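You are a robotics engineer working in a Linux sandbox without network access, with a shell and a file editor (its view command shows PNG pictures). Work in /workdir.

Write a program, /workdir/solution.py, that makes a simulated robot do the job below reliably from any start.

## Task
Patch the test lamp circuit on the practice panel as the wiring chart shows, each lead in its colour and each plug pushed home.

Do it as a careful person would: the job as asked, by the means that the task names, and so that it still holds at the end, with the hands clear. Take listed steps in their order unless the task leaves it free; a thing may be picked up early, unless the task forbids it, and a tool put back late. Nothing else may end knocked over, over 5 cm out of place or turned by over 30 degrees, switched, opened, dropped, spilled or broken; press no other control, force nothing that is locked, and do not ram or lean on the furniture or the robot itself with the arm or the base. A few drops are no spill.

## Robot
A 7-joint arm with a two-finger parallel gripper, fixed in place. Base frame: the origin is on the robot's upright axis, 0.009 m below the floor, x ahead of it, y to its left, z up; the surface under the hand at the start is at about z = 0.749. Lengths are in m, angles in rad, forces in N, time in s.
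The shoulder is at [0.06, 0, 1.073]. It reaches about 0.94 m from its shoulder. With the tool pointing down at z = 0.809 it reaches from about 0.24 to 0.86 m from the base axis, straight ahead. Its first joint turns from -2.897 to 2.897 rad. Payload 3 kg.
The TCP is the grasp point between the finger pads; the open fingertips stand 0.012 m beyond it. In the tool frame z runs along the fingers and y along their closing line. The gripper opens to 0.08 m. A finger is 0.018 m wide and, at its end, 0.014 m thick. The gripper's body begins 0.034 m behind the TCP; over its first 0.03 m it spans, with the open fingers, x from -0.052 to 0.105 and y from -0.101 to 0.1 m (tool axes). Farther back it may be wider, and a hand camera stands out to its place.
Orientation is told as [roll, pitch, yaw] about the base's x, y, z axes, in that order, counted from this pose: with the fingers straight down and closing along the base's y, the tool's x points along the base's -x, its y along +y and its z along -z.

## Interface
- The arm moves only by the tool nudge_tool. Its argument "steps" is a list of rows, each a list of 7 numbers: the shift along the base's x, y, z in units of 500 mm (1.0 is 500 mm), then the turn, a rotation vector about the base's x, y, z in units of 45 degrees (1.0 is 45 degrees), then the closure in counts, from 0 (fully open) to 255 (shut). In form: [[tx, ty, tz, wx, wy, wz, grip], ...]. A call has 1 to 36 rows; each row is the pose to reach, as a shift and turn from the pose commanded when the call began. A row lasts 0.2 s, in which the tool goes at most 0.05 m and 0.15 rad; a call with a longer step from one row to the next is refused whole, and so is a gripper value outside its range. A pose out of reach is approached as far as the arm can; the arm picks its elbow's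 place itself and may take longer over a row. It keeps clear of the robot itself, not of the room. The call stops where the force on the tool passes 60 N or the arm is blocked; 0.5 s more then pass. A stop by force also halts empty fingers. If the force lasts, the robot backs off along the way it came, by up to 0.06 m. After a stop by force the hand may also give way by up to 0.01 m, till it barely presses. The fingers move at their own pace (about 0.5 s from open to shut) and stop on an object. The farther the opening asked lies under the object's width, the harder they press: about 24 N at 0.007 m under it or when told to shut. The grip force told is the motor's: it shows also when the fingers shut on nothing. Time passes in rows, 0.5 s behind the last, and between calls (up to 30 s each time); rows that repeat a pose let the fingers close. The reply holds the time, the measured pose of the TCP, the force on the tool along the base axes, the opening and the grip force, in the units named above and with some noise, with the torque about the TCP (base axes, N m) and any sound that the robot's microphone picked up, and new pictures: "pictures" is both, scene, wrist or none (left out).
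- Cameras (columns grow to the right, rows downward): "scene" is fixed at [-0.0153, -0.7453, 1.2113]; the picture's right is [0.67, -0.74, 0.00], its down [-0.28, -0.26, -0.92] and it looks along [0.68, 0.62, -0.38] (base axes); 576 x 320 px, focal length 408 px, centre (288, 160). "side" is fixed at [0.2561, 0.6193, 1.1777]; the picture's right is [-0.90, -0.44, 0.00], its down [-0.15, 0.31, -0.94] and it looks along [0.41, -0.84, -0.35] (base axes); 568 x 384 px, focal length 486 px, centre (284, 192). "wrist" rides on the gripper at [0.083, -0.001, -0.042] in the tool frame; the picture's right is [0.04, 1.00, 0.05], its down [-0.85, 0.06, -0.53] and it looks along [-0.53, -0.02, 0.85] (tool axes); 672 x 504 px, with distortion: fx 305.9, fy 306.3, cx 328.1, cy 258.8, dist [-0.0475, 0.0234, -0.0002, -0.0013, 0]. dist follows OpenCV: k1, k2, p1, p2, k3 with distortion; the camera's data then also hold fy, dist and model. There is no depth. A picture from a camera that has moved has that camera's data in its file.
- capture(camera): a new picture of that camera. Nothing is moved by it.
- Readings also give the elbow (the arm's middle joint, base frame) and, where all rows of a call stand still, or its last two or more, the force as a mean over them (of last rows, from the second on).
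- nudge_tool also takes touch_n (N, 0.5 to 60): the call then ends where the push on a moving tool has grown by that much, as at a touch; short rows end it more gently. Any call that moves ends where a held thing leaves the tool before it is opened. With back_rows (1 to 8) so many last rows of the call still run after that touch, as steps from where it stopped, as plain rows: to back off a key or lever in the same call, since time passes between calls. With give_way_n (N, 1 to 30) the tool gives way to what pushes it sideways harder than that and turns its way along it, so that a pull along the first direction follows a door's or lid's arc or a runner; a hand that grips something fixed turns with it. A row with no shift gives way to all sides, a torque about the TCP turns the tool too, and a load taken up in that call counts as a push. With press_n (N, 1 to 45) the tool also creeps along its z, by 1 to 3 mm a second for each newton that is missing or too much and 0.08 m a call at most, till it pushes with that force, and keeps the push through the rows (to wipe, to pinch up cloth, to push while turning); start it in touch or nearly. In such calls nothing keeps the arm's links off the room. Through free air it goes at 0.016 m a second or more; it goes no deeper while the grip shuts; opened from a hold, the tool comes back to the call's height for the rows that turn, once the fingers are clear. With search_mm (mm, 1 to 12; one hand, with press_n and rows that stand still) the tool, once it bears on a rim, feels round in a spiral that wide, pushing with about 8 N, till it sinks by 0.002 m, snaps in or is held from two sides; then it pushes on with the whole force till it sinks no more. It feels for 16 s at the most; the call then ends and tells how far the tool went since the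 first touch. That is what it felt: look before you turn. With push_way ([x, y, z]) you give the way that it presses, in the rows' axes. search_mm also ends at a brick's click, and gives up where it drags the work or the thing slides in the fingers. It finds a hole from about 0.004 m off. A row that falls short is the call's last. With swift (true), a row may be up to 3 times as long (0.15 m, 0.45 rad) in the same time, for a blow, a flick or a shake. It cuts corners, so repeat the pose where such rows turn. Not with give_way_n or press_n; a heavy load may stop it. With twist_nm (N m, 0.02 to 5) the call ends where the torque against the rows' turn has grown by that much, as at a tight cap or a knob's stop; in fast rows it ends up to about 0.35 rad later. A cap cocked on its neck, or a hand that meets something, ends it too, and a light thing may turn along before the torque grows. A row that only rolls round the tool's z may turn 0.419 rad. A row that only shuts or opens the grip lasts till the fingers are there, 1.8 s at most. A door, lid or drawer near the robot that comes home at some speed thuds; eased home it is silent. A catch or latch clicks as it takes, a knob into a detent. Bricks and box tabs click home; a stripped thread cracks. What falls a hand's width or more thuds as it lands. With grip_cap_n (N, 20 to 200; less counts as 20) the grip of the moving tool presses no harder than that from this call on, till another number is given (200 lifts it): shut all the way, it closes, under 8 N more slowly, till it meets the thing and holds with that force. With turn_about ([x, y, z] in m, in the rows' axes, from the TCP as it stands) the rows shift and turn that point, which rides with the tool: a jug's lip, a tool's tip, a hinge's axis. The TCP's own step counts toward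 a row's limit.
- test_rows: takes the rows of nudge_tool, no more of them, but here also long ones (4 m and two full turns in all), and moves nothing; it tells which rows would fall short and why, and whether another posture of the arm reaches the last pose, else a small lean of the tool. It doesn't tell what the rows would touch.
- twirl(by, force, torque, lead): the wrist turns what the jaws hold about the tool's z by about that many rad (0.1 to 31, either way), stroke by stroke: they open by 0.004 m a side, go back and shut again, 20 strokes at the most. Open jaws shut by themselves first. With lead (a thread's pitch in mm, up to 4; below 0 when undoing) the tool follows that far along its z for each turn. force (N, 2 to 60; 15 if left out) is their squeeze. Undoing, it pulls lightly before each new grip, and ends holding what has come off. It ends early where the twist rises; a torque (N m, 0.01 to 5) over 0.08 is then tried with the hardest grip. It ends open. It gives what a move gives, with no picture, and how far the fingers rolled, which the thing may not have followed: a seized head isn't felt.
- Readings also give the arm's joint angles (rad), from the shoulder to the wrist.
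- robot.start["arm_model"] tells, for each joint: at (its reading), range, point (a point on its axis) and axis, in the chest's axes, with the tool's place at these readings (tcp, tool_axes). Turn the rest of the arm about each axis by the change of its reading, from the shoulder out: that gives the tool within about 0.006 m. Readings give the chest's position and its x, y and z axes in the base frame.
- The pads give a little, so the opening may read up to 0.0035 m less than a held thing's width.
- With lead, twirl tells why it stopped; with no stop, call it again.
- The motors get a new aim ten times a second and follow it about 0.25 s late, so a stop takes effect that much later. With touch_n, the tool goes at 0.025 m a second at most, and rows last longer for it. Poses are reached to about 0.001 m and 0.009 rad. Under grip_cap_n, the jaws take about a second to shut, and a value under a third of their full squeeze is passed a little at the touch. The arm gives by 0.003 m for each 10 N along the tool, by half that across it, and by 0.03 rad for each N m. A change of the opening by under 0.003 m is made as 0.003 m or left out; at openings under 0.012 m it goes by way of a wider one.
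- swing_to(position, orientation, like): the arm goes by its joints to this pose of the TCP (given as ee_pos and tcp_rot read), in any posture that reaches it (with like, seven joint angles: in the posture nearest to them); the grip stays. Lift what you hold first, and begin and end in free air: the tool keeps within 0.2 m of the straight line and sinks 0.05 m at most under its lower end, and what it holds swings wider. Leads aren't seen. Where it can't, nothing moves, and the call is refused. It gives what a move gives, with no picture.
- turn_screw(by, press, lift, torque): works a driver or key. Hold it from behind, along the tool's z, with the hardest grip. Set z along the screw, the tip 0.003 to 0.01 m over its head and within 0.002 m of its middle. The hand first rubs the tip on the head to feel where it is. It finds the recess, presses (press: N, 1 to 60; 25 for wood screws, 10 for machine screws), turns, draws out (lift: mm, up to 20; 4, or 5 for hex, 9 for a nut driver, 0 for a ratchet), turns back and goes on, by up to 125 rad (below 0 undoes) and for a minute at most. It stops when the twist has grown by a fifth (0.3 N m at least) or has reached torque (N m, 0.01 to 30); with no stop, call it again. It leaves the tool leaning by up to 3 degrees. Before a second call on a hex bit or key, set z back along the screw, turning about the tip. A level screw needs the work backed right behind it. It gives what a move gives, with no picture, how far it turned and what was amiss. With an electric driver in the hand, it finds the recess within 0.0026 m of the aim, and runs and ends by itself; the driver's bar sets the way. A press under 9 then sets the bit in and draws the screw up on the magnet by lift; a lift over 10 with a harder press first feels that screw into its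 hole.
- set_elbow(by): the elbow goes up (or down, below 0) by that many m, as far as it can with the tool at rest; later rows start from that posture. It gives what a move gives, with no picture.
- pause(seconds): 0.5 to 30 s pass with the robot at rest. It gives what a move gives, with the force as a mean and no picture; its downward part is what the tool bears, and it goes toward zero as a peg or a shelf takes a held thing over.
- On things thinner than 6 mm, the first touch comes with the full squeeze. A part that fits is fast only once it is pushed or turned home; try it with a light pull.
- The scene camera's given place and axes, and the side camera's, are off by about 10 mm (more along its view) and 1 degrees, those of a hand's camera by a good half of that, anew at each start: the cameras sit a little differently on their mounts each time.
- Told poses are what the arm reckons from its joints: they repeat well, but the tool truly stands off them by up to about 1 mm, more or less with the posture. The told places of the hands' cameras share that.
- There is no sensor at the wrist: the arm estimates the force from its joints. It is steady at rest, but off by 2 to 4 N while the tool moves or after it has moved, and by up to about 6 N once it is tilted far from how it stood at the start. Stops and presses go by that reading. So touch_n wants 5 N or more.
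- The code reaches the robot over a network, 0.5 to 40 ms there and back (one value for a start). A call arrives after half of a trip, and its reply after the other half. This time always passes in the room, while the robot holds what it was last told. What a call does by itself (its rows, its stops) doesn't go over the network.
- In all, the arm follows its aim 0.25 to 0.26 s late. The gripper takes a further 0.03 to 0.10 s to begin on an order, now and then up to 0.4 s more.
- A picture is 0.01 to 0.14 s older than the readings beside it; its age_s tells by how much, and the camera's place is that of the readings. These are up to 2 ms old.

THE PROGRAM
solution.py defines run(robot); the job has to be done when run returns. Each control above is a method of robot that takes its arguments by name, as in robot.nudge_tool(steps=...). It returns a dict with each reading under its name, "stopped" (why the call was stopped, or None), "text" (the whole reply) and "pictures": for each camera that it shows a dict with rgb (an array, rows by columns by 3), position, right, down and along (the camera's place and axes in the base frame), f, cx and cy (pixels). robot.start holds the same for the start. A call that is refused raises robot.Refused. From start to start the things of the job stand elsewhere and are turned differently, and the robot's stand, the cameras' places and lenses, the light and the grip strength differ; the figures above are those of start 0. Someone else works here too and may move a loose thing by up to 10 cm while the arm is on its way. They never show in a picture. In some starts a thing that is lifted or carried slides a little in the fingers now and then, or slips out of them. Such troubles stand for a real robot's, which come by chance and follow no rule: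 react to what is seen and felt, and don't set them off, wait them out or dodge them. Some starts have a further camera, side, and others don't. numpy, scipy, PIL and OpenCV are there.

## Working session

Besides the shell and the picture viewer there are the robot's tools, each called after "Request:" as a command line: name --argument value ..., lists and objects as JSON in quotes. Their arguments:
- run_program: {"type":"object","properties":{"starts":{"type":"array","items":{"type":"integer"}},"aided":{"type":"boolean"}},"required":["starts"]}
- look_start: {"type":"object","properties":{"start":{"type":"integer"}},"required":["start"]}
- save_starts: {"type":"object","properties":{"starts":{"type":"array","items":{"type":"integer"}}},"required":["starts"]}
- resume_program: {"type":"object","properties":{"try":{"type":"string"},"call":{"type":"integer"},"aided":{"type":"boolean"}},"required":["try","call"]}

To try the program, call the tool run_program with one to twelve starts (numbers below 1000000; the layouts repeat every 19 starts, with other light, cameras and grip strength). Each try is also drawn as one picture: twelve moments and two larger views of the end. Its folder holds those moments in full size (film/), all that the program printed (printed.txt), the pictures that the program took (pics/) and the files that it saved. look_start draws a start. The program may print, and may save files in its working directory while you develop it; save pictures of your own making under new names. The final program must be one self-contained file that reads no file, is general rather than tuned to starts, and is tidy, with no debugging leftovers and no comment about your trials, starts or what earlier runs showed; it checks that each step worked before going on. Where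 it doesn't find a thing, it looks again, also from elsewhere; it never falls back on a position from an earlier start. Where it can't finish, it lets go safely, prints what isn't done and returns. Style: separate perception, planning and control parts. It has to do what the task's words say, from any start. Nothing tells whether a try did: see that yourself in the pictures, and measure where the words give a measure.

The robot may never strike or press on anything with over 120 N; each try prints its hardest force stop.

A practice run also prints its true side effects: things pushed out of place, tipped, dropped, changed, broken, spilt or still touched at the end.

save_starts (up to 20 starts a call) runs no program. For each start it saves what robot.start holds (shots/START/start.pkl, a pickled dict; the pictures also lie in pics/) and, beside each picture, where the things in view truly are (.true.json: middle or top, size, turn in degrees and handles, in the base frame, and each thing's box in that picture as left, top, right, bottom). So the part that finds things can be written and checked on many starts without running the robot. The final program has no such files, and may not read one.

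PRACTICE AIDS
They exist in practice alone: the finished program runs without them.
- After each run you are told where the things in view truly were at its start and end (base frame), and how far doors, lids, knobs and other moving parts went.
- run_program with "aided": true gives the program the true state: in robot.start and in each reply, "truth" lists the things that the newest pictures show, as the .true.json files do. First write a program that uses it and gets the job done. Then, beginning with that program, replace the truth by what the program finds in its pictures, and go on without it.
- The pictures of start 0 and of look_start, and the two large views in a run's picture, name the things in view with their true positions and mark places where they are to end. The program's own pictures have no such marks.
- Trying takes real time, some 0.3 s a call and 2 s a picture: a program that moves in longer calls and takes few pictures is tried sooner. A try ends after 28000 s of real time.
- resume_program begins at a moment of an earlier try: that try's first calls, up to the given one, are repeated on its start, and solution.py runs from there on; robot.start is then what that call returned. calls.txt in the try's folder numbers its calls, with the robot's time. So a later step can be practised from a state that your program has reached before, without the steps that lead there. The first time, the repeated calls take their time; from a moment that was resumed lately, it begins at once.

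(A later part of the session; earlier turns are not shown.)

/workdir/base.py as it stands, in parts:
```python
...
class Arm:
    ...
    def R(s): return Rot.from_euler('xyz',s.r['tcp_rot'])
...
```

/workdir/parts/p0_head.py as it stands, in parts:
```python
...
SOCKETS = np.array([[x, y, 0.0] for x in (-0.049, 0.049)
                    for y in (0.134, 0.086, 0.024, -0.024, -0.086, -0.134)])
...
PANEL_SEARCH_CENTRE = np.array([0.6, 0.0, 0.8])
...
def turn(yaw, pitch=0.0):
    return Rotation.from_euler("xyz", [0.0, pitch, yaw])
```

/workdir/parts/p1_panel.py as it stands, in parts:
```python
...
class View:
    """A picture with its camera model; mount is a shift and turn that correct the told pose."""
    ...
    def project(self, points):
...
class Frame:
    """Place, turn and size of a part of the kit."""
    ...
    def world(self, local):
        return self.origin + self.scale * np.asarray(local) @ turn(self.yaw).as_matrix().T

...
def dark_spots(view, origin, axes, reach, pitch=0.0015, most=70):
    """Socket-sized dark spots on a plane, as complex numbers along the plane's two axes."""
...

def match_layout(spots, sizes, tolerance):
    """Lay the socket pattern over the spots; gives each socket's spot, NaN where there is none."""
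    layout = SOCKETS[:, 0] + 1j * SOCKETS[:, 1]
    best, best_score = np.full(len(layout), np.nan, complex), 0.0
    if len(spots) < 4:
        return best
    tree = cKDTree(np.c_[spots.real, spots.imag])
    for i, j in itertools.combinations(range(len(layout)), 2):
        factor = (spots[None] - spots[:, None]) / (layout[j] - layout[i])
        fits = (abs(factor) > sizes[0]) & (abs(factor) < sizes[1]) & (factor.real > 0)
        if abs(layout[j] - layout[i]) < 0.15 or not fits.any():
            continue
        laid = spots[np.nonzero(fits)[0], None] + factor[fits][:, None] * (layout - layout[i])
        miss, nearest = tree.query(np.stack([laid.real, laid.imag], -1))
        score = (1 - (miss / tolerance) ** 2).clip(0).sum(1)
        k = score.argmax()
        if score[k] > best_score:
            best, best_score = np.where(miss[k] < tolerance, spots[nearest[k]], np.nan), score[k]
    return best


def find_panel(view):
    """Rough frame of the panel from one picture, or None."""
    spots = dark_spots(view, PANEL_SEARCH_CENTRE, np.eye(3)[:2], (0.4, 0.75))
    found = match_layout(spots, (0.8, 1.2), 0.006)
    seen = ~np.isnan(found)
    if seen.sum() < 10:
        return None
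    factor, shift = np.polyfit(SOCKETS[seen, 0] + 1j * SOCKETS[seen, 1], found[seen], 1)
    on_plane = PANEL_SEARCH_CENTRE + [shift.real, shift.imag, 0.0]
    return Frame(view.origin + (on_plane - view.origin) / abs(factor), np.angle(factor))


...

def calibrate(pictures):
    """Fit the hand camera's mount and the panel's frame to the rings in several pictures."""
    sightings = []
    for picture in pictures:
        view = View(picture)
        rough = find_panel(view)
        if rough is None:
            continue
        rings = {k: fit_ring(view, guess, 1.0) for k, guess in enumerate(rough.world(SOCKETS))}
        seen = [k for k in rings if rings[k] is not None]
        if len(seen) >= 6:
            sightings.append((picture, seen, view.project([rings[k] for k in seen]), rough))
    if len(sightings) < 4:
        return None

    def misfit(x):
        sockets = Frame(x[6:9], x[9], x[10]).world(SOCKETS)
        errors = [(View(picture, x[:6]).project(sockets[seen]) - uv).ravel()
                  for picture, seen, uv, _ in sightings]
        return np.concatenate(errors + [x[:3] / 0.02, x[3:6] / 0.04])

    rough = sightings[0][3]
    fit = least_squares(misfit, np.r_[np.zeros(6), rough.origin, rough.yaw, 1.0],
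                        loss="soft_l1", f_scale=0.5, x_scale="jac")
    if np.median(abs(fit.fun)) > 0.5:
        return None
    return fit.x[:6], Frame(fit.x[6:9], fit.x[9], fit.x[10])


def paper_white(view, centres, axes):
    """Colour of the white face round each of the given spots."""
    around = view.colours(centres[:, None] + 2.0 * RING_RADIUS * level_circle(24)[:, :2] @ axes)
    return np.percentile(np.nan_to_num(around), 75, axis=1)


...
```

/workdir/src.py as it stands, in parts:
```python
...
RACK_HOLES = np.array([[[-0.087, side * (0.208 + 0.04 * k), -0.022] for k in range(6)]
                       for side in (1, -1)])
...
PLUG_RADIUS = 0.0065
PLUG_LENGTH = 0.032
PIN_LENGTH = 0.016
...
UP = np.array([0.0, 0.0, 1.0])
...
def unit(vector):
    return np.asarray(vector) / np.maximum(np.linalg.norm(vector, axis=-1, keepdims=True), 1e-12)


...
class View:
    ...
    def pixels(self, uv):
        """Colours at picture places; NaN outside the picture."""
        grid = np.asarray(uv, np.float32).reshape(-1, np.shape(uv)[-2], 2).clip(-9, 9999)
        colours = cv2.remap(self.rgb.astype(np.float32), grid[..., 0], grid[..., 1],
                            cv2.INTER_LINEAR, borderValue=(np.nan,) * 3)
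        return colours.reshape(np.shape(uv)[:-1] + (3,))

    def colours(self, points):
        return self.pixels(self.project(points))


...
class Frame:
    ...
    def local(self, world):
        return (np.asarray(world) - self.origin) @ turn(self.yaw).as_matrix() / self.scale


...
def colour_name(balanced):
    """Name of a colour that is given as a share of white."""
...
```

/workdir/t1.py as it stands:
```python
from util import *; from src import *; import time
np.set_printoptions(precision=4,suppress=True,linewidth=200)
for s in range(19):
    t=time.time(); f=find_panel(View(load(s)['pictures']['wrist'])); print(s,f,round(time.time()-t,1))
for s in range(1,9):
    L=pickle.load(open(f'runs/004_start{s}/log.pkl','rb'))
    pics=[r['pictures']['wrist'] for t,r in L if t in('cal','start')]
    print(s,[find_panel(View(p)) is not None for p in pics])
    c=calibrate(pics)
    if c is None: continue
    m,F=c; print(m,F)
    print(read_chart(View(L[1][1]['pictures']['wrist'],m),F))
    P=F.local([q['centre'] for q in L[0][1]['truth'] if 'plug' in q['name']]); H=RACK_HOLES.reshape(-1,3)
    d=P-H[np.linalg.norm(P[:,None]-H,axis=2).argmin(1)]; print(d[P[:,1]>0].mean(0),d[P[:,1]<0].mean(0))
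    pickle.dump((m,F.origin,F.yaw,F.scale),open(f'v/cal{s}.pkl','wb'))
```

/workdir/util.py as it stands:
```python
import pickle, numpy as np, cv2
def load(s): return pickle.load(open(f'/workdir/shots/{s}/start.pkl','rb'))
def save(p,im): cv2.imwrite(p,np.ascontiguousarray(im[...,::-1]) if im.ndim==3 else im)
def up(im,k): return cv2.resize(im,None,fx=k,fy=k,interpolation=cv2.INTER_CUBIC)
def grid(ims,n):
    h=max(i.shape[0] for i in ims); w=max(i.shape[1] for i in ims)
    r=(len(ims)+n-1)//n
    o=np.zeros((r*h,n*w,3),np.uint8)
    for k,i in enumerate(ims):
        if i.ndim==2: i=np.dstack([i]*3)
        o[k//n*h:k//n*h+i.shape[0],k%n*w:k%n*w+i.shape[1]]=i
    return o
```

```bash
cd /workdir; python3 - <<'E'
p='parts/p1_panel.py'; s=open(p).read()
s=s.replace('''def match_layout(spots, sizes, tolerance):''','''def match_layout(spots, sizes, tolerance, within=np.inf):''')
s=s.replace('''.clip(0).sum(1)
''','''.clip(0).sum(1) * (abs(laid.mean(1)) < within)
''')
s=s.replace('''def find_panel(view):
    """Rough frame of the panel from one picture, or None."""
    spots = dark_spots(view, PANEL_SEARCH_CENTRE, np.eye(3)[:2], (0.4, 0.75))
    found = match_layout(spots, (0.8, 1.2), 0.006)
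    seen = ~np.isnan(found)
    if seen.sum() < 10:
''','''def find_panel(view, centre=PANEL_SEARCH_CENTRE, within=np.inf, least=10):
    """Rough frame of the panel from one picture, or None."""
    spots = dark_spots(view, centre, np.eye(3)[:2], (0.4, 0.75))
    found = match_layout(spots, (0.8, 1.2), 0.006, within)
    seen = ~np.isnan(found)
    if seen.sum() < least:
''')
s=s.replace("on_plane = PANEL_SEARCH_CENTRE +","on_plane = centre +")
s=s.replace("def calibrate(pictures):","def calibrate(pictures, near):").replace("rough = find_panel(view)\n","rough = find_panel(view, near, within=0.045, least=6)\n")
open(p,'w').write(s)
E
cat parts/p0_head.py parts/p1_panel.py > src.py
sed -i 's/calibrate(pics)/calibrate(pics,find_panel(View(pics[1])).origin)/; s/for s in range(19)/for s in range(0)/; /find_panel(View(p))/d' t1.py; python3 t1.py
cat > t2.py <<'E'
from util import *; from src import *; import time
np.set_printoptions(precision=2,suppress=True,linewidth=200)
ims=[]
for s in range(1,9):
    L=pickle.load(open(f'runs/004_start{s}/log.pkl','rb')); m,*F=pickle.load(open(f'v/cal{s}.pkl','rb')); F=Frame(*F)
    w=np.median(paper_white(View(L[2][1]['pictures']['wrist'],m),F.world(SOCKETS),np.eye(3)[:2]),axis=0); print(s,w)
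    A=[r['pictures']['wrist'] for t,r in L if t=='above']
    for p,y in zip(A,(.368,.208,-.288,-.208)):
        v=View(p,m); u=v.project(F.world([-.087,y,-.006])).astype(int)
        ims.append((v.rgb[u[1]-100:u[1]+100,u[0]-120:u[0]+120]/w*255).clip(0,255).astype('uint8'))
save('v/a.png',grid(ims,8))
E
python3 t2.py
```

```text
[ 0.0003 -0.0037  0.0015  0.0017  0.0004 -0.0049] Frame(origin=array([0.666 , 0.091 , 0.7866]), yaw=np.float64(0.24033179590931975), scale=np.float64(0.9460042090213907))
[('red', 9, 10), ('red', 7, 8), ('yellow', 5, 11), ('yellow', 3, 4), ('blue', 1, 2), ('black', 0, 6)]
[-0.0014  0.0008  0.0066] [-0.0007  0.0014  0.0066]
[ 0.0009 -0.002   0.0012 -0.0036 -0.0073  0.0051] Frame(origin=array([ 0.6626, -0.0631,  0.7969]), yaw=np.float64(0.00999521528111071), scale=np.float64(0.9780626855437278))
[('red', 9, 10), ('red', 7, 8), ('yellow', 5, 11), ('yellow', 3, 4), ('blue', 1, 2), ('black', 0, 6)]
[ 0.0001 -0.0007  0.0067] [-0.002   0.0007  0.0067]
[0.0025 0.003  0.0027 0.0122 0.0064 0.0046] Frame(origin=array([0.5991, 0.298 , 0.793 ]), yaw=np.float64(0.5492271761721816), scale=np.float64(0.9533228405177526))
[('red', 9, 10), ('red', 7, 8), ('yellow', 5, 11), ('yellow', 3, 4), ('blue', 1, 2), ('black', 0, 6)]
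[-0.0009  0.001   0.0062] [-0.0018 -0.0001  0.0062]
[-0.0018  0.0065  0.0015 -0.0092 -0.0048 -0.0015] Frame(origin=array([ 0.6432, -0.1127,  0.7937]), yaw=np.float64(-0.13547246454853404), scale=np.float64(0.9824442539635253))
[('red', 9, 10), ('red', 7, 8), ('yellow', 5, 11), ('yellow', 3, 4), ('blue', 1, 2), ('black', 0, 6)]
[-0.0008 -0.0003  0.0071] [-0.0011 -0.0015  0.0071]
[-0.0067 -0.0036 -0.0013  0.0081  0.0054  0.0016] Frame(origin=array([0.6244, 0.1271, 0.8011]), yaw=np.float64(0.24205096732845388), scale=np.float64(0.9284829809303633))
[('red', 9, 10), ('red', 7, 8), ('yellow', 5, 11), ('yellow', 3, 4), ('blue', 1, 2), ('black', 0, 6)]
[-0.0015  0.      0.0068] [-0.0006  0.      0.0068]
[ 0.0032 -0.0051  0.0003 -0.0108  0.0061  0.0058] Frame(origin=array([ 0.621 , -0.0949,  0.8017]), yaw=np.float64(-0.06260300511849115), scale=np.float64(0.9409741566376686))
[('red', 9, 10), ('red', 7, 8), ('yellow', 5, 11), ('yellow', 3, 4), ('blue', 1, 2), ('black', 0, 6)]
[-0.001   0.0014  0.0074] [ 0.0007 -0.0001  0.0074]
[-0.0034 -0.0002  0.0099 -0.0084  0.0062 -0.002 ] Frame(origin=array([ 0.6347, -0.082 ,  0.7934]), yaw=np.float64(0.11944575786913632), scale=np.float64(0.9844742084073156))
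[('red', 9, 10), ('red', 7, 8), ('yellow', 5, 11), ('yellow', 3, 4), ('blue', 1, 2), ('black', 0, 6)]
[-0.0007  0.0008  0.0074] [-0.0009 -0.0003  0.0074]
[-0.0002 -0.0018 -0.001  -0.0014  0.0141 -0.0017] Frame(origin=array([ 0.6205, -0.1012,  0.7876]), yaw=np.float64(-0.09105824853206669), scale=np.float64(0.9506747511754133))
[('red', 9, 10), ('red', 7, 8), ('yellow', 5, 11), ('yellow', 3, 4), ('blue', 1, 2), ('black', 0, 6)]
[-0.0003 -0.0006  0.0077] [-0.0012 -0.0008  0.0077]
1 [131.5  126.89  92.68]
2 [170.55 157.55 113.1 ]
3 [170.18 149.93 113.44]
4 [127.45 114.44  90.95]
5 [155.86 134.83 104.1 ]
6 [132.81 107.79  90.98]
7 [144.13 132.92  95.14]
8 [128.91 121.1   85.32]
```

View /workdir/v/a.png

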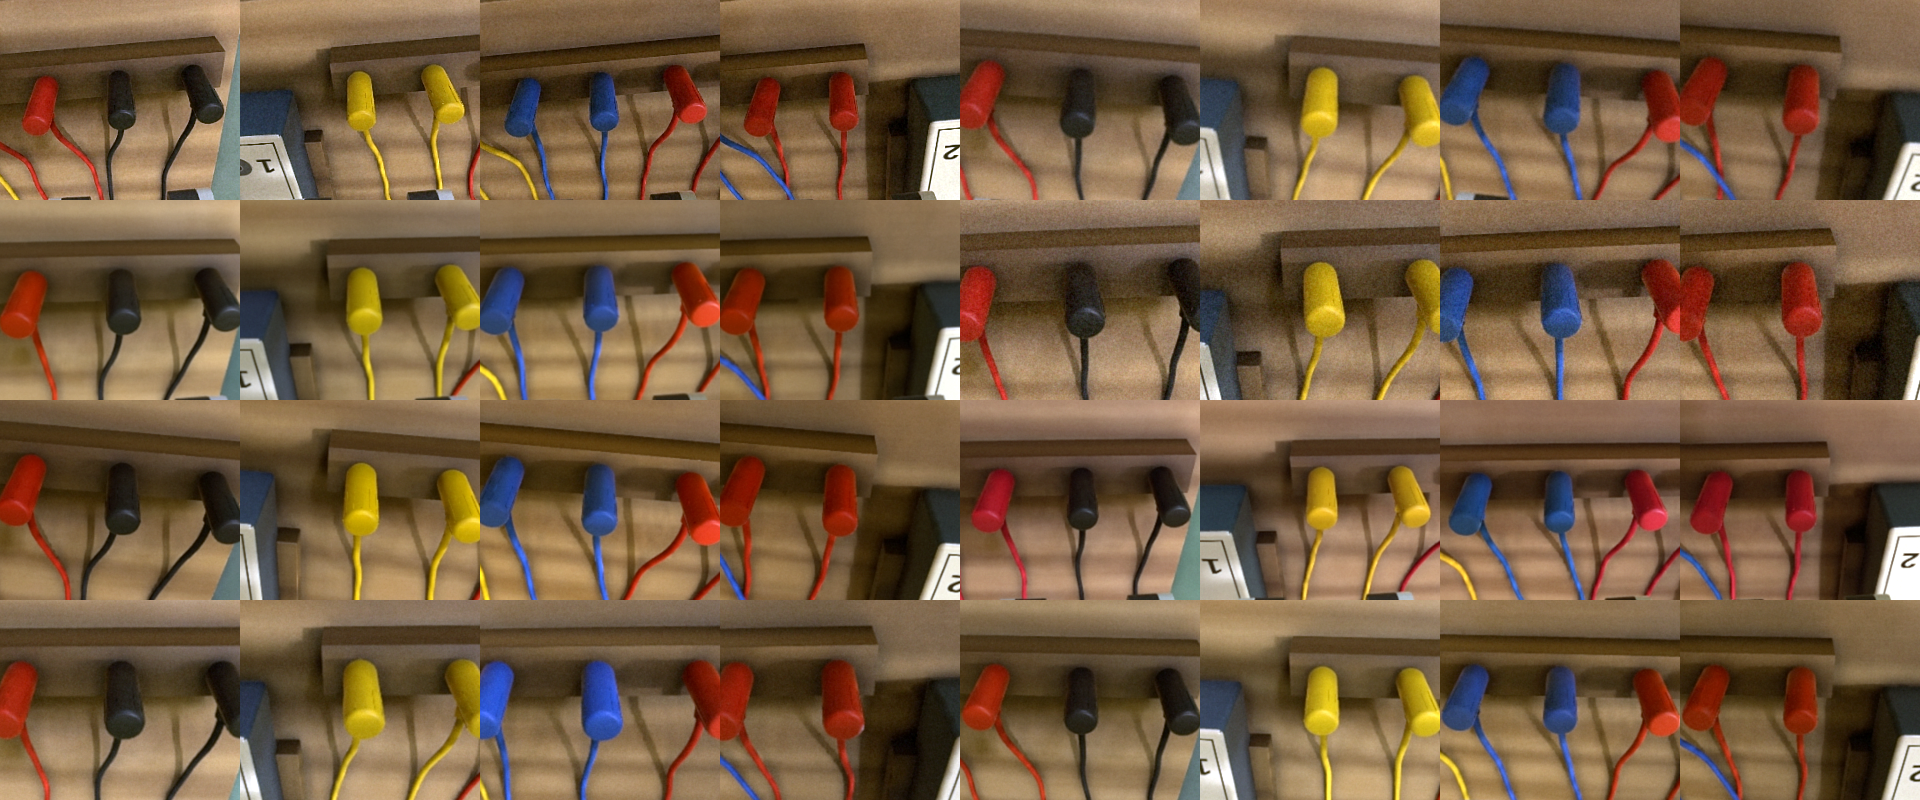

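```bash
cd /workdir; cat > parts/p2_plug.py <<'E'

@dataclass
class Barrel:
    """A plug's round body: the middle of the end with the pin, and the way to the other end."""
    foot: np.ndarray
    axis: np.ndarray
    scale: float

    def along(self, share):
        return self.foot + np.multiply.outer(share, self.axis) * PLUG_LENGTH * self.scale

    @property
    def tip(self):
        return self.along(-PIN_LENGTH / PLUG_LENGTH)

    def moved(self, change):
        """The barrel shifted by change[:3] and turned about its middle by change[3:]."""
        axis = Rotation.from_rotvec(change[3:]).apply(self.axis)
        foot = self.along(0.5) + change[:3] - axis * PLUG_LENGTH * self.scale / 2
        return Barrel(foot, axis, self.scale)

    def outline(self, view):
        """Picture places round the barrel's silhouette, and their outward normals."""
        radius, sight = PLUG_RADIUS * self.scale, view.origin - self.foot
        height = sight @ self.axis
        facing = unit(sight - height * self.axis)
        sideways = np.cross(self.axis, facing)
        graze = np.arccos(min(radius / max(sight @ facing, 1e-9), 0.95))
        steps = (np.arange(14) + 0.5) / 14

        def end(start, face_seen):
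            return start + (2 * np.pi * np.sign(start) * face_seen - 2 * start) * steps

        angles = np.r_[end(-graze, height < 0), graze + 0 * steps,
                       end(graze, height > PLUG_LENGTH * self.scale), -graze + 0 * steps]
        shares = np.r_[0 * steps, steps, 1 + 0 * steps, 1 - steps].clip(0.012, 0.988)
        rim = np.outer(np.cos(angles), facing) + np.outer(np.sin(angles), sideways)
        uv = view.project(self.along(shares) + radius * rim)
        normals = unit(np.roll(uv, -1, 0) - np.roll(uv, 1, 0))[:, ::-1] * [1, -1]
        return uv, normals * np.sign(np.sum(normals * (uv - uv.mean(0))))

    def paint(self, view):
        """The colour that the picture shows where the barrel is."""
        return np.median(np.nan_to_num(view.colours(self.along(np.linspace(0.1, 0.9, 25)))), axis=0)


def tint(colours, white):
    """Colours as chromaticity and a little brightness, so that shading counts for little."""
    balanced = colours / white + 0.04
    total = balanced.sum(-1, keepdims=True)
    return np.concatenate([balanced / total, 0.12 * np.log(total)], -1)


def likeness(colours, paint, white):
    """1 where a colour is the given paint, falling to 0 as it differs."""
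    gap = np.linalg.norm(tint(colours, white) - tint(paint, white), axis=-1)
    return np.nan_to_num(1 / (1 + (gap / 0.14) ** 3))


def fit_barrel(views, guess, white, play, reach=0.005):
    """Fit a barrel to colour edges; play holds the likely changes of pose, one to a row.

    Gives the barrel and the share of its outline that lies on an edge.
    """
    amounts = np.zeros(len(play))
    for span in (reach, reach * 0.6, 0.002, 0.0015):
        barrel, edges = guess.moved(amounts @ play), []
        for view in views:
            uv, normals = barrel.outline(view)
            per_metre = view.focal[0] / np.linalg.norm(barrel.along(0.5) - view.origin)
            offsets = np.linspace(-1, 1, 41) * (span * per_metre + 2)
            across = view.pixels(uv[:, None] + normals[:, None] * offsets[:, None])
            like = likeness(across, barrel.paint(view), white)
            fall = cv2.GaussianBlur(-np.gradient(like, offsets, axis=1), (0, 3),
                                    1.0 / (offsets[1] - offsets[0]), sigmaY=0.7)
            clear = (fall.max(1) > 0.05) & ~np.isnan(across).any((1, 2))
            edges.append((view, uv + normals * offsets[fall.argmax(1), None], normals, clear))

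        def misfit(x):
            tried = guess.moved(x @ play)
            return np.concatenate([np.sum((tried.outline(view)[0] - uv) * normals, 1) * clear
                                   for view, uv, normals, clear in edges] + [x])

        fit = least_squares(misfit, amounts, loss="cauchy", f_scale=500 * span, max_nfev=12)
        amounts = fit.x
    on_edge = np.concatenate([clear for *_, clear in edges]) & (abs(fit.fun[:-len(play)]) < 1.5)
    return guess.moved(amounts @ play), on_edge.mean()

E
cat parts/p[0-2]*.py > src.py
cat > t3.py <<'E'
from util import *; from src import *; import time
np.set_printoptions(precision=1,suppress=True,linewidth=200)
def draw(v,b,w,k=2.5,h=60):
    uv,_=b.outline(v); c=uv.mean(0).astype(int); im=np.pad((v.rgb/w*255).clip(0,255).astype('uint8'),((99,99),(99,99),(0,0)))
    im=up(im[c[1]+99-h:c[1]+99+h,c[0]+99-45:c[0]+99+45],k)
    for p in (uv-c+[45,h]+.5)*k: cv2.circle(im,tuple(p.astype(int)),1,(0,255,0),-1)
    return im
if __name__=='__main__':
  ims=[];im2=[]
  for s in range(1,9):
    L=pickle.load(open(f'runs/004_start{s}/log.pkl','rb')); m,*F=pickle.load(open(f'v/cal{s}.pkl','rb')); F=Frame(*F)
    w=np.median(paper_white(View(L[2][1]['pictures']['wrist'],m),F.world(SOCKETS),np.eye(3)[:2]),axis=0)
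    o=[]
    for r,H in zip([r for t,r in L if t=='rack'],RACK_HOLES[::-1]):
        v=View(r['pictures']['wrist'],m)
        for h in H:
            b,q=fit_barrel([v],Barrel(F.world(h),UP,F.scale),w,np.eye(6)[:2]*.005)
            o.append(f"{colour_name(b.paint(v)/w)[:3]}{(F.local(b.foot)-h)[:2]*1000}{q:.1f}")
    print(s,*o)
    A=[r['pictures']['wrist'] for t,r in L if t=='above']; o=[]
    for p,y in zip(A,(.368,.208,-.288,-.208)):
        v=View(p,m); h=np.array([-.087,y,-.022]); t=time.time()
        b,q=fit_barrel([v],Barrel(F.world(h),UP,F.scale),w,np.eye(6)[:2]*.005)
        o.append(f"{colour_name(b.paint(v)/w)[:3]}{(F.local(b.foot)-h)[:2]*1000}{q:.1f}")
    print('   above',*o,round(time.time()-t,2)); o=[]
    for r in [r for t,r in L if t=='held'][::3]:
        v=View(r['pictures']['wrist'],m); R=Rotation.from_euler('xyz',r['tcp_rot']); M=R.as_matrix().T; p=np.array(r['ee_pos'])
        g=Barrel(p+R.apply([0,0,-.027]),R.apply(UP),F.scale)
        play=np.array([[*M[0]*.003,0,0,0],[*M[1]*.002,0,0,0],[*M[2]*.003,0,0,0],[0,0,0,*M[1]*.1]])
        b,q=fit_barrel([v],g,w,play); im2.append(draw(v,b,w))
        o.append(f"{R.inv().apply(b.tip-g.tip)*1000} {np.degrees(R.inv().apply(b.axis)[0]):.1f} q{q:.1f} |")
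    print('   held',*o)
  save('v/a.png',grid(im2,8))
E
python3 t3.py
```

```text
1 red[-0.   1.4]0.9 red[-1.3  1.2]0.6 blu[0.8 1.3]0.6 blu[0.5 0.3]0.5 yel[-0.5  0.9]0.7 yel[-0.1  0.9]0.8 yel[-0.3 -0.2]0.7 yel[-0.8  0.2]0.9 red[-0.4 -0.4]0.9 red[-0.6 -0. ]0.9 bla[-1.4 -0.7]0.6 bla[-1.2 -1. ]0.8
   above bla[-2.4  0.1]0.4 yel[-1.8  0.1]0.7 blu[0.9 0.9]0.5 red[0.4 0.7]0.6 0.03
   held [ 5.9 -0.7 -1.4] 3.5 q0.6 | [ 5.   0.2 -1.5] 2.7 q0.8 | [14.7 -0.2 -6.6] -5.3 q0.8 | [19.4  0.3 -9.2] -6.3 q0.7 |
2 red[-1.   1.2]0.5 red[-2.1  0.7]0.8 blu[-3.   0.6]0.6 blu[-0.9  0.6]0.6 yel[-1.9  1. ]0.6 yel[-1.9  1.4]0.8 yel[ 0.1 -0.7]0.7 yel[ 0.4 -0.7]0.8 red[ 1.1 -0.6]1.0 red[ 0.2 -0.6]1.0 bla[-1.4 -0.3]0.2 bla[ 0.6 -0.2]0.6
   above bla[-0.6 -0.4]0.4 yel[-1.4  0.2]0.5 blu[-0.9  1.1]0.6 red[-0.6  0.1]0.5 0.03
   held [ 4.6  0.2 -1.6] -1.0 q0.6 | [ 5.5  0.4 -1.4] -2.5 q0.7 | [ 6.6  0.1 -2.8] -0.8 q0.8 | [ 6.6  0.1 -2.2] -2.2 q0.7 |
3 red[0.  0.2]0.6 red[-1.3  0.8]0.6 blu[-1.7 -0.3]0.6 blu[-0.6 -0.4]0.6 yel[-1.1  0.3]0.8 yel[-0.7  0. ]0.8 yel[1.  0.7]0.6 yel[0.3 0.7]0.8 red[0.8 0.7]1.0 red[0.4 0.8]0.9 bla[-0.2  0.7]0.4 bla[0.9 1.4]0.6
   above bla[-1.6  0.8]0.5 yel[-1.9  1.2]0.6 blu[-0.7 -0.3]0.5 red[-0.5 -0.1]0.5 0.02
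   held [ 2.9  0.2 -0.4] 0.1 q0.5 | [ 4.2  0.7 -1.9] 3.8 q0.5 | [ 5.   0.8 -3.3] 5.7 q0.7 | [ 4.4  0.9 -3.1] 7.5 q0.6 |
4 red[-0.1 -0.5]0.7 red[-1.2 -0.8]0.6 blu[-1.5 -1.1]0.6 blu[-0.3 -1. ]0.6 yel[-0.7 -0.5]0.9 yel[-1.1 -0.6]0.9 yel[-1.6  0.6]0.7 yel[-1.1  1. ]0.8 red[-1.2  0.9]1.0 red[-1.3  0.9]0.9 bla[-1.5  0.7]0.4 bla[-1.2  0.9]0.6
   above bla[3.1 1.5]0.4 yel[-2.4  0.7]0.7 blu[-0.1 -0.4]0.6 red[-0.7 -0.4]0.6 0.02
   held [ 2.6  0.9 -2.9] 3.2 q0.7 | [ 3.5  0.9 -3.2] -0.5 q0.7 | [ 5.9  0.6 -6.7] 5.8 q0.7 | [ 4.1  0.9 -3.5] 1.4 q0.5 |
5 red[ 0.4 -0.1]0.6 red[-0.2  0.3]0.4 blu[-1.2 -0.6]0.7 blu[ 0.8 -0.7]0.5 yel[-1.  -0.4]0.7 yel[-0.3 -0.4]1.0 yel[-1.1  0.3]0.7 yel[-1.7 -0.1]0.7 red[-1.   0.1]1.0 red[-1.5  0.3]0.8 bla[-1.9  0.3]0.5 bla[-1.1  0.6]0.6
   above bla[-3.7  0. ]0.5 yel[-0.9  0.3]0.6 blu[-0.3 -0.5]0.6 red[0.1 0. ]0.5 0.03
   held [10.2  0.5 -7.8] 2.1 q0.5 | [ 6.4  1.  -2.4] -1.1 q0.6 | [12.7  0.4 -5.6] -8.5 q0.6 | [12.2  1.  -5.5] -4.5 q0.5 |
6 red[1.1 0.2]0.7 red[-0.5 -0.2]0.6 blu[-1.1 -0.7]0.6 blu[ 1.4 -0.7]0.6 yel[-0.3 -0.4]0.8 yel[-0.1 -0.2]0.9 yel[-1.8  0.5]0.8 yel[-1.8  0.5]0.8 red[-1.6  0.5]1.0 red[-1.9  0.6]1.0 bla[-2.  -0.1]0.5 bla[-1.7  0.6]0.7
   above bla[-3.4  0.6]0.5 yel[-3.4  0.7]0.8 blu[ 1.1 -0.7]0.4 red[ 0.4 -0.5]0.6 0.02
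   held [ 3.1 -0.3 -1.6] -0.1 q0.6 | [ 5.2  0.2 -3.9] 3.8 q0.8 | [ 8.8  0.2 -6.1] 3.1 q0.7 | [ 6.5  0.2 -4.6] 5.0 q0.6 |
7 red[-0.2 -0. ]0.6 red[-0.6  0.6]0.6 blu[-0.1  0.3]0.6 blu[-0.2 -0.2]0.6 yel[-1.2  0.2]0.7 yel[-1.   0.2]0.9 yel[-1.1  0.4]0.7 yel[-1.   0.5]0.9 red[-1.1  0.4]1.0 red[-1.4  0.3]0.9 bla[-1.5  0.4]0.5 bla[-0.8  0.9]0.6
   above bla[-2.6  0.6]0.5 yel[-3.4  0.3]0.7 blu[-0.2 -0.2]0.4 red[-0.8  0.1]0.5 0.02
   held [ 2.5  0.6 -2.4] -0.6 q0.7 | [ 9.4  1.3 -5.1] -6.4 q0.6 | [12.2  1.6 -9. ] -0.2 q0.6 | [11.3  1.6 -6.3] -6.0 q0.6 |
8 red[-0.   0.1]0.7 red[-0.8  0.5]0.5 blu[-2.  -0.6]0.6 blu[ 0.3 -0.6]0.6 yel[-1.5 -0.5]0.7 yel[-1.3 -0. ]0.8 yel[-1.2  0.1]0.7 yel[-1.6  0.1]0.8 red[-0.4  0.2]1.0 red[-1.5  0.1]1.0 bla[-1.3 -0.3]0.6 bla[-0.8  0.4]0.6
   above bla[-2.5  0.3]0.4 yel[-2.2  0.3]0.6 blu[-0.1 -0. ]0.5 red[ 0.  -0.1]0.4 0.02
   held [ 3.   0.4 -2.2] 0.5 q0.6 | [ 6.4  0.4 -3.2] 2.3 q0.8 | [ 8.1  0.1 -5.6] 2.1 q0.6 | [ 6.4  0.1 -3.5] 1.6 q0.6 |
```

View /workdir/v/a.png

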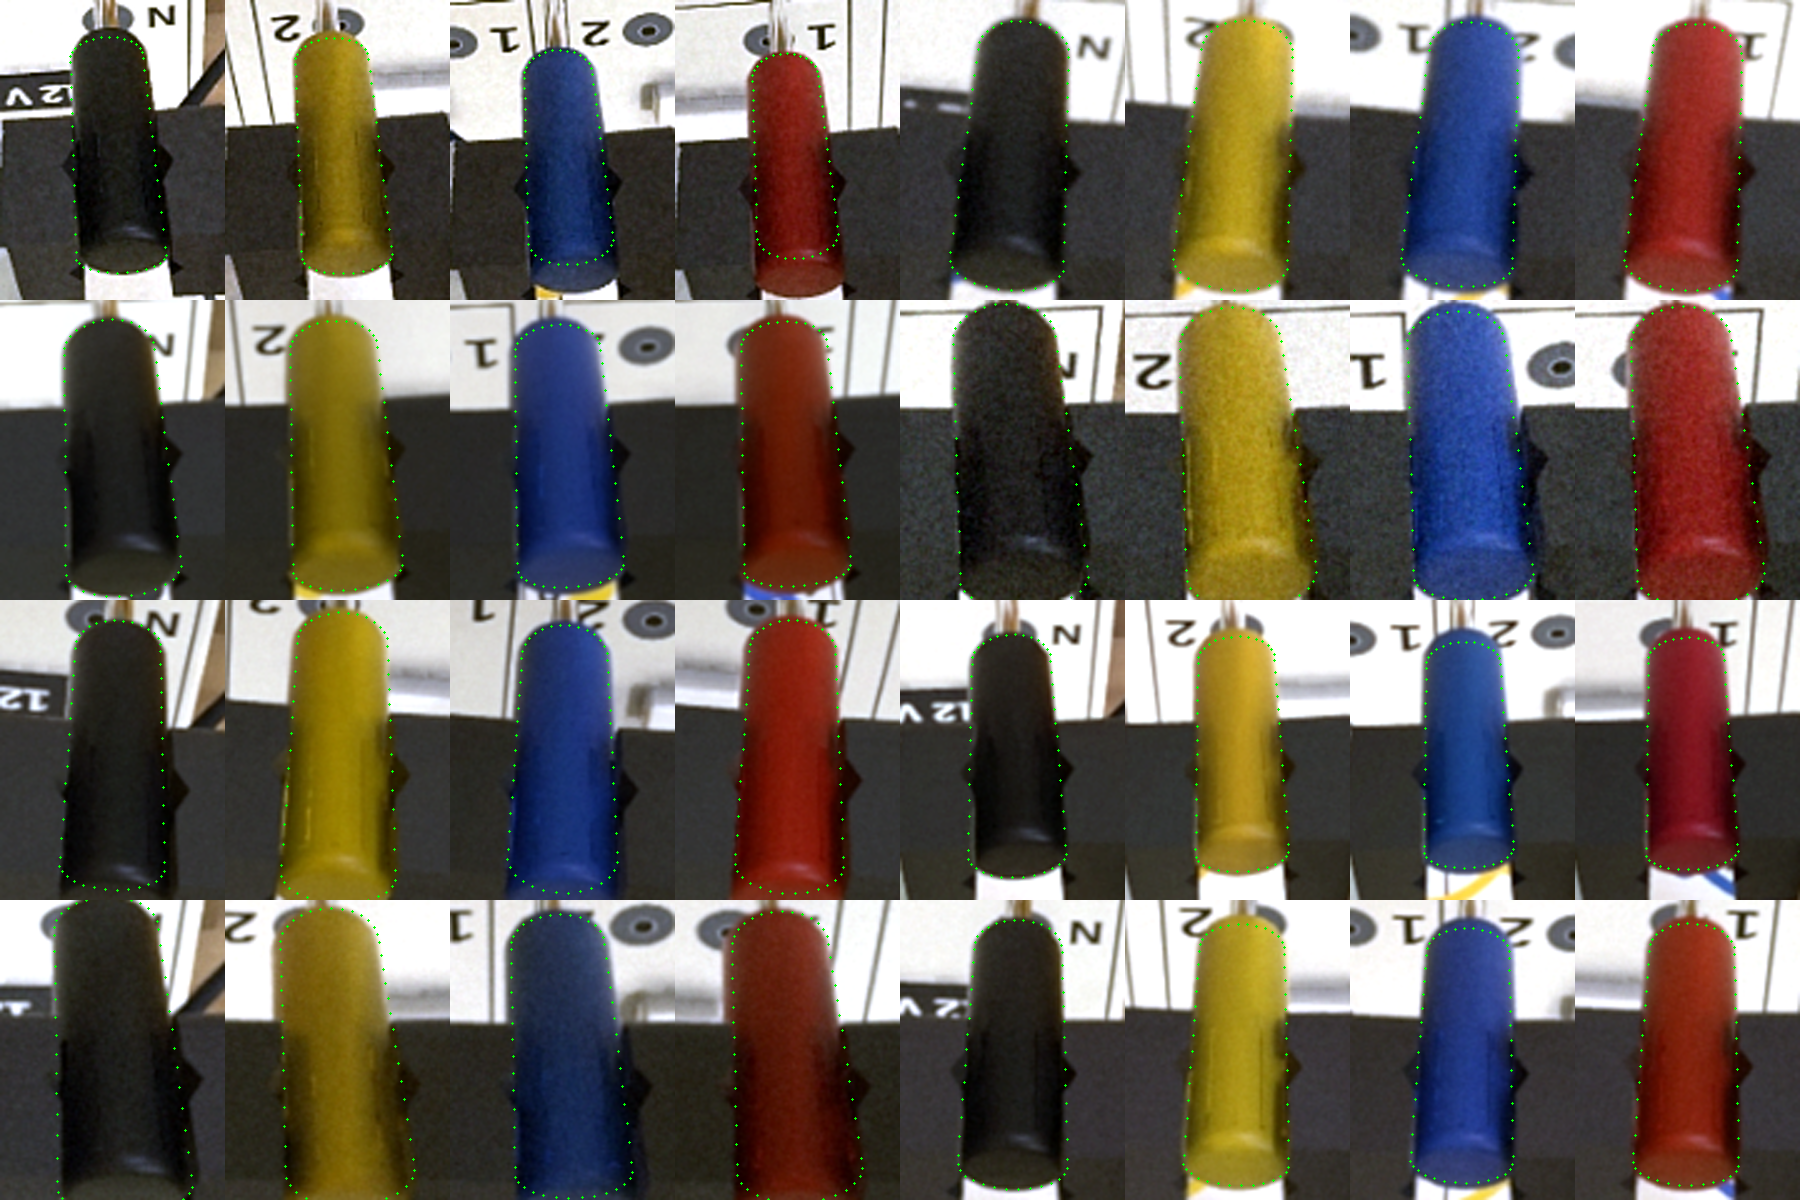

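```bash
cd /workdir; python3 - <<'E'
p='parts/p2_plug.py'; s=open(p).read()
a=s.index("def fit_barrel")
s=s[:a]+'''def find_edges(view, barrel, white, span):
    """Near each place of the outline, the sharpest edge at which the barrel's paint ends."""
    uv, normals = barrel.outline(view)
    per_metre = view.focal[0] / np.linalg.norm(barrel.along(0.5) - view.origin)
    margin = int(2 * (2 + 0.0008 * per_metre))
    half = int(2 * (1.5 + span * per_metre))
    offsets = np.arange(-half - margin, half + margin + 1) / 2
    across = view.pixels(uv[:, None] + normals[:, None] * offsets[:, None])
    shown = ~np.isnan(across).any((1, 2))
    across = cv2.GaussianBlur(np.nan_to_num(across), (0, 3), 1.4, sigmaY=0.7)
    like = likeness(across, barrel.paint(view), white)
    fall = like[:, :-2 * margin] - like[:, 2 * margin:]
    sharp = np.linalg.norm(np.gradient((across / white + 0.02) ** 0.7, axis=1), axis=-1)
    score = sharp[:, margin:-margin] * fall.clip(0, 0.25)
    found = offsets[margin + score.argmax(1), None]
    return uv + normals * found, normals, shown & (score.max(1) > 0.001)


def fit_barrel(views, guess, white, play, reach=0.005):
    """Fit a barrel to its edges; play holds the likely changes of pose, one to a row.

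    Gives the barrel and the share of its outline that lies on an edge.
    """
    amounts = np.zeros(len(play))
    for span in (reach, reach * 0.6, 0.002, 0.001):
        edges = [find_edges(view, guess.moved(amounts @ play), white, span) for view in views]

        def misfit(x):
            tried = guess.moved(x @ play)
            return np.concatenate([np.sum((tried.outline(view)[0] - uv) * normals, 1) * clear
                                   for view, (uv, normals, clear) in zip(views, edges)] + [x])

        fit = least_squares(misfit, amounts, loss="cauchy", f_scale=600 * span, max_nfev=15)
        amounts = fit.x
    on_edge = np.concatenate([clear for *_, clear in edges]) & (abs(fit.fun[:-len(play)]) < 1.5)
    return guess.moved(amounts @ play), on_edge.mean()

'''
s=s.replace("(gap / 0.14) ** 3","(gap / 0.17) ** 3")
open(p,'w').write(s)
E
cat parts/p[0-2]*.py > src.py; sed -i 's/^        o.append(f"{colour_name(b.paint(v)\/w)\[:3\]}/        im2.append(draw(v,b,w,2.5,40)); o.append(f"{colour_name(b.paint(v)\/w)[:3]}/; s/grid(im2,8)/up(grid(im2[:48],12),.7)/' t3.py; python3 t3.py
```

```text
1 red[-0.5  1. ]0.9 red[-1.7  0.4]0.7 blu[-1.3  0.7]0.9 blu[-1.2  0.8]1.0 yel[-1.6  1. ]1.0 yel[-1.1  1.2]1.0 yel[-1.1  0.2]1.0 yel[-1.3  0.1]0.9 red[-1.  -0.1]0.9 red[-0.9 -0.3]0.8 bla[-0.7 -0.7]0.5 bla[-1.1 -1. ]0.7
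   above bla[-2.8 -0. ]0.6 yel[-0.7 -0.1]0.8 blu[-1.9  0.8]0.8 red[-2.3  0.6]0.8 0.03
   held [ 4.2 -0.1  1.1] -5.3 q0.7 | [ 3.4 -0.  -0. ] -0.2 q0.9 | [2.9 0.1 0.2] 0.4 q0.9 | [3.5 0.2 0.5] 0.2 q0.9 |
2 red[-1.6  0.9]0.7 red[-3.1  0.2]0.6 blu[-2.7  0.7]0.9 blu[-2.   0.8]0.9 yel[-2.7  1.3]0.9 yel[-2.6  1.4]1.0 yel[-0.1  0.1]0.9 yel[ 0.4 -0.3]0.9 red[ 0.8 -0.7]1.0 red[ 0.6 -0.3]0.8 bla[ 0.8 -1.4]0.4 bla[ 0.  -1.1]0.7
   above bla[-1.3 -0.6]0.6 yel[ 0.1 -0.3]0.8 blu[-3.4  0.9]0.8 red[-3.4  0.6]0.8 0.03
   held [ 4.5  0.1 -0.8] -3.5 q0.6 | [-0.7  0.4 -0.5] 7.9 q0.8 | [ 3.2  0.3 -0.6] -1.0 q0.8 | [ 3.9  0.2 -0.8] -1.5 q0.9 |
3 red[-0.8  0.2]0.8 red[-1.5 -0.1]0.7 blu[-1.4 -0.2]0.9 blu[-1.5 -0.2]1.0 yel[-2.1  0.1]0.9 yel[-1.5  0.1]1.0 yel[0.2 1.4]1.0 yel[-0.2  1.2]0.9 red[0.4 0.8]1.0 red[0.8 0.5]0.8 bla[ 0.1 -0.1]0.4 bla[1.  1.1]0.5
   above bla[-1.9  0.7]0.6 yel[-2.3  0.7]0.8 blu[-3.5 -0.5]0.8 red[-3.6 -0.1]0.8 0.03
   held [ 3.4 -0.   0.2] -2.9 q0.5 | [3.2 0.3 0. ] -0.8 q0.8 | [ 2.1  0.1 -0.7] 2.5 q0.7 | [ 3.4  0.3 -0.3] -1.0 q0.8 |
4 red[-0.4 -0.5]0.6 red[-1.3 -1.5]0.5 blu[-1.3 -1. ]0.7 blu[-0.8 -0.9]0.9 yel[-1.5 -0.5]0.9 yel[-1.4 -0.2]0.9 yel[-1.7  1.7]0.8 yel[-1.4  1.3]0.9 red[-1.4  0.8]0.9 red[-0.8  0.8]0.9 bla[-1.2  0.3]0.5 bla[-1.5 -0.1]0.6
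   above bla[3.6 1. ]0.4 yel[-2.7  0.4]0.8 blu[-2.4 -0.7]0.8 red[-3.  -0.5]0.8 0.03
   held [ 3.   0.7 -1.5] -1.9 q0.7 | [ 1.9  0.6 -2.8] 1.6 q0.8 | [ 3.1  0.5 -2.8] -0.8 q0.8 | [ 3.   0.7 -1. ] -3.4 q0.9 |
5 red[-0.1 -0.4]0.8 red[-1.4 -1.1]0.6 blu[-0.5 -0.4]0.8 blu[-0.9 -0.3]0.9 yel[-1.3 -0.2]1.0 yel[-0.7  0.1]1.0 yel[-1.9  1. ]0.9 yel[-2.4  0.7]0.9 red[-1.2  0.3]0.9 red[-1.4  0.4]0.8 bla[-1.6  0. ]0.4 bla[-1.8 -0.6]0.6
   above bla[-3.9 -0. ]0.5 yel[-1.3  0.1]0.8 blu[-0.9 -0.8]0.8 red[-2.7 -0.4]0.7 0.03
   held [ 17.9   1.1 -14.9] 5.1 q0.5 | [5.6 0.3 0.3] -8.5 q0.6 | [10.3 -0.1 -0.7] -18.9 q0.7 | [7.2 0.2 0.1] -11.6 q0.7 |
6 red[ 0.4 -0.3]0.8 red[-1.  -1.1]0.8 blu[-0.6 -0.4]0.9 blu[-0.1 -0.4]1.0 yel[-0.7 -0.1]0.9 yel[-0.3  0.1]0.9 yel[-2.4  1.1]0.9 yel[-2.   0.9]0.9 red[-2.4  0.7]1.0 red[-1.4  0.6]0.9 bla[-1.7 -0.6]0.5 bla[-2.2 -0.5]0.7
   above bla[-3.9  0.4]0.6 yel[-1.7  0.3]0.8 blu[-1.7 -0.7]0.8 red[-2.4 -0.5]0.8 0.03
   held [ 3.1 -0.4 -0.8] -2.7 q0.7 | [ 2.5 -0.3 -1.8] 1.0 q0.8 | [ 1.2  0.1 -1.9] 1.6 q0.8 | [ 2.6  0.  -1.7] 1.6 q0.8 |
7 red[-0.8 -0.2]0.8 red[-1.5 -1. ]0.6 blu[-0.9 -0.1]0.7 blu[-1.8 -0. ]0.9 yel[-1.7  0.2]0.9 yel[-1.2  0.5]1.0 yel[-1.8  1.2]0.9 yel[-1.5  0.9]0.9 red[-1.5  0.5]1.0 red[-0.7  0.3]0.9 bla[-1.   0.7]0.5 bla[-1.6 -0.7]0.7
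   above bla[-2.9  0.3]0.5 yel[-1.3  0.4]0.7 blu[-0.8 -0.2]0.7 red[-3.4 -0.2]0.7 0.03
   held [ 6.1  0.6 -8.8] 9.1 q0.4 | [ 1.6  0.1 -1.3] 0.6 q0.7 | [ 4.2  0.7 -0.6] -7.6 q0.7 | [ 3.7  0.4 -0.1] -6.8 q0.7 |
8 red[-0.7 -0.5]0.8 red[-1.5 -0.8]0.8 blu[-1.7 -0.5]0.8 blu[-0.9 -0.3]1.0 yel[-1.7 -0.1]0.9 yel[-1.2  0.2]1.0 yel[-1.2  0.8]0.9 yel[-1.5  0.5]0.9 red[-0.6  0.1]1.0 red[-1.   0.1]0.9 bla[-1.  -0.7]0.4 bla[-1.4 -0.9]0.6
   above bla[-2.7  0.2]0.5 yel[-0.9  0.4]0.8 blu[-2.6 -0.2]0.8 red[-3.  -0.1]0.8 0.03
   held [ 3.5  0.3 -1.7] -2.4 q0.6 | [ 1.7  0.3 -1.3] 3.8 q0.8 | [ 3.   0.3 -2.6] 1.0 q0.8 | [ 4.3 -0.  -1.2] -2.2 q0.8 |
```

View /workdir/v/a.png

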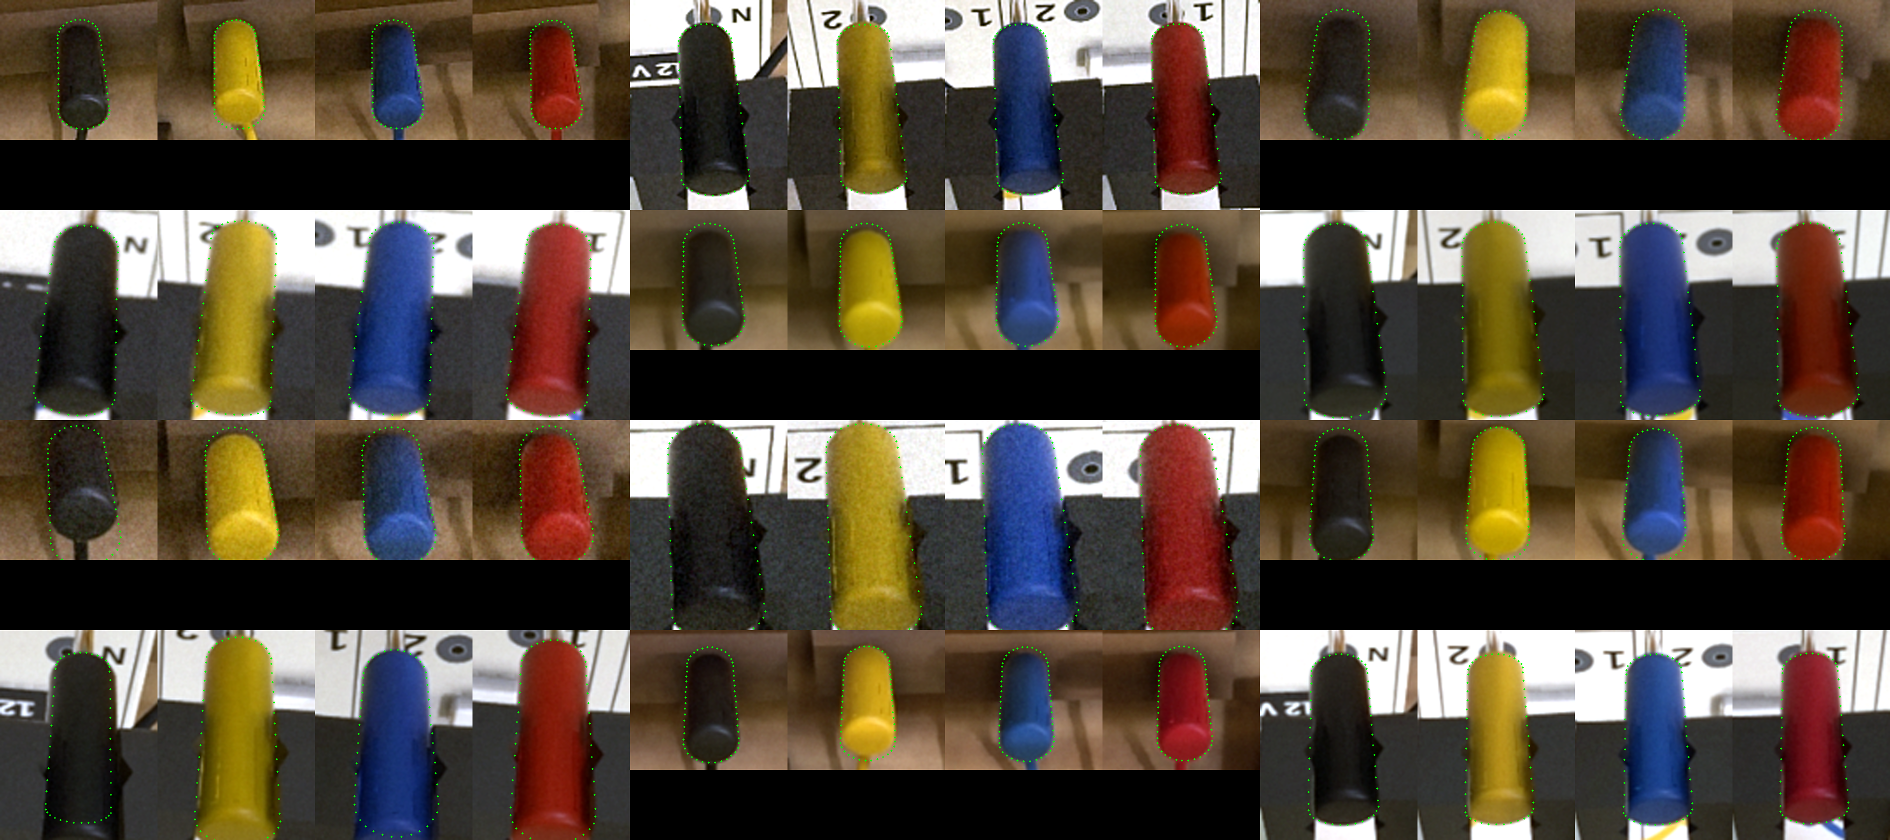

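```bash
cd /workdir; cat > t4.py <<'E'
from util import *; import src; from src import *; import time
np.set_printoptions(precision=2,suppress=True,linewidth=200)
for s in range(1,9):
    L=pickle.load(open(f'runs/004_start{s}/log.pkl','rb')); m,*F=pickle.load(open(f'v/cal{s}.pkl','rb')); F=Frame(*F)
    w=np.median(paper_white(View(L[2][1]['pictures']['wrist'],m),F.world(SOCKETS),np.eye(3)[:2]),axis=0)
    out={}
    for t,r in L:
      if t in('held','above','rack'):
        v=View(r['pictures']['wrist'],m)
        for q in r['truth']:
            if 'plug' not in q['name'] or 'black' in q['name'] or q['tilt']>1: continue
            c=np.array(q['centre']); d=np.linalg.norm(c-r['ee_pos'])
            if (t=='held' and d>.03) or (t=='above' and d>.1) or (t=='rack' and d>.2): continue
            def mk(x):
                src.PLUG_LENGTH=.031+x[0]; src.PLUG_RADIUS=.0065+x[1]
                return Barrel(c+UP*((.024-src.PLUG_LENGTH)*F.scale+x[2])+turn(F.yaw).apply([0,x[3],0]),UP,F.scale)
            x=np.zeros(4)
            for sp in (.003,.002,.001):
                uv,n,ok=find_edges(v,mk(x),w,sp)
                x=least_squares(lambda x:np.sum((mk(x).outline(v)[0]-uv)*n,1)*ok,x,loss='cauchy',x_scale=.001).x
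            if ok.mean()>.9: out.setdefault(t,[]).append(x*1000)
    print(s,{k:np.median(v,axis=0) for k,v in out.items()})
E
python3 t4.py
```

```text
1 {'rack': array([-1.91,  0.05, -0.28, -0.51]), 'above': array([-1.24,  0.01, -0.13, -0.49]), 'held': array([ 0.41, -0.41,  1.3 , -0.78])}
2 {'rack': array([-2.65,  0.16, -0.45,  0.47]), 'above': array([-1.7 ,  0.08, -0.54,  0.18]), 'held': array([ 0.25, -0.34,  0.78,  0.5 ])}
3 {'rack': array([-2.27,  0.02,  2.47,  0.22]), 'above': array([-1.85,  0.06, -0.09, -0.02]), 'held': array([ 0.69, -0.63,  0.48, -0.5 ])}
4 {'rack': array([-2.15,  0.11, -0.16,  0.89]), 'above': array([-1.91,  0.11, -1.16,  1.  ]), 'held': array([ 0.32, -0.38, -0.14,  0.42])}
5 {'rack': array([-2.19,  0.08, -0.57, -0.46]), 'above': array([-1.32,  0.06, -0.56, -0.15])}
6 {'rack': array([-1.99,  0.2 , -2.84, -0.55]), 'above': array([-1.22,  0.1 , -1.91, -0.63]), 'held': array([ 0.93, -0.46, -0.61, -0.39])}
7 {'rack': array([-2.09,  0.18, -1.79, -0.28]), 'above': array([-1.67,  0.11, -1.75,  0.03]), 'held': array([ 1.01, -0.56, -0.8 ,  0.7 ])}
8 {'rack': array([-2.55,  0.15, -1.73,  0.52]), 'above': array([-1.37,  0.06, -1.67,  0.81]), 'held': array([ 0.66, -0.46, -0.31,  1.23])}
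```

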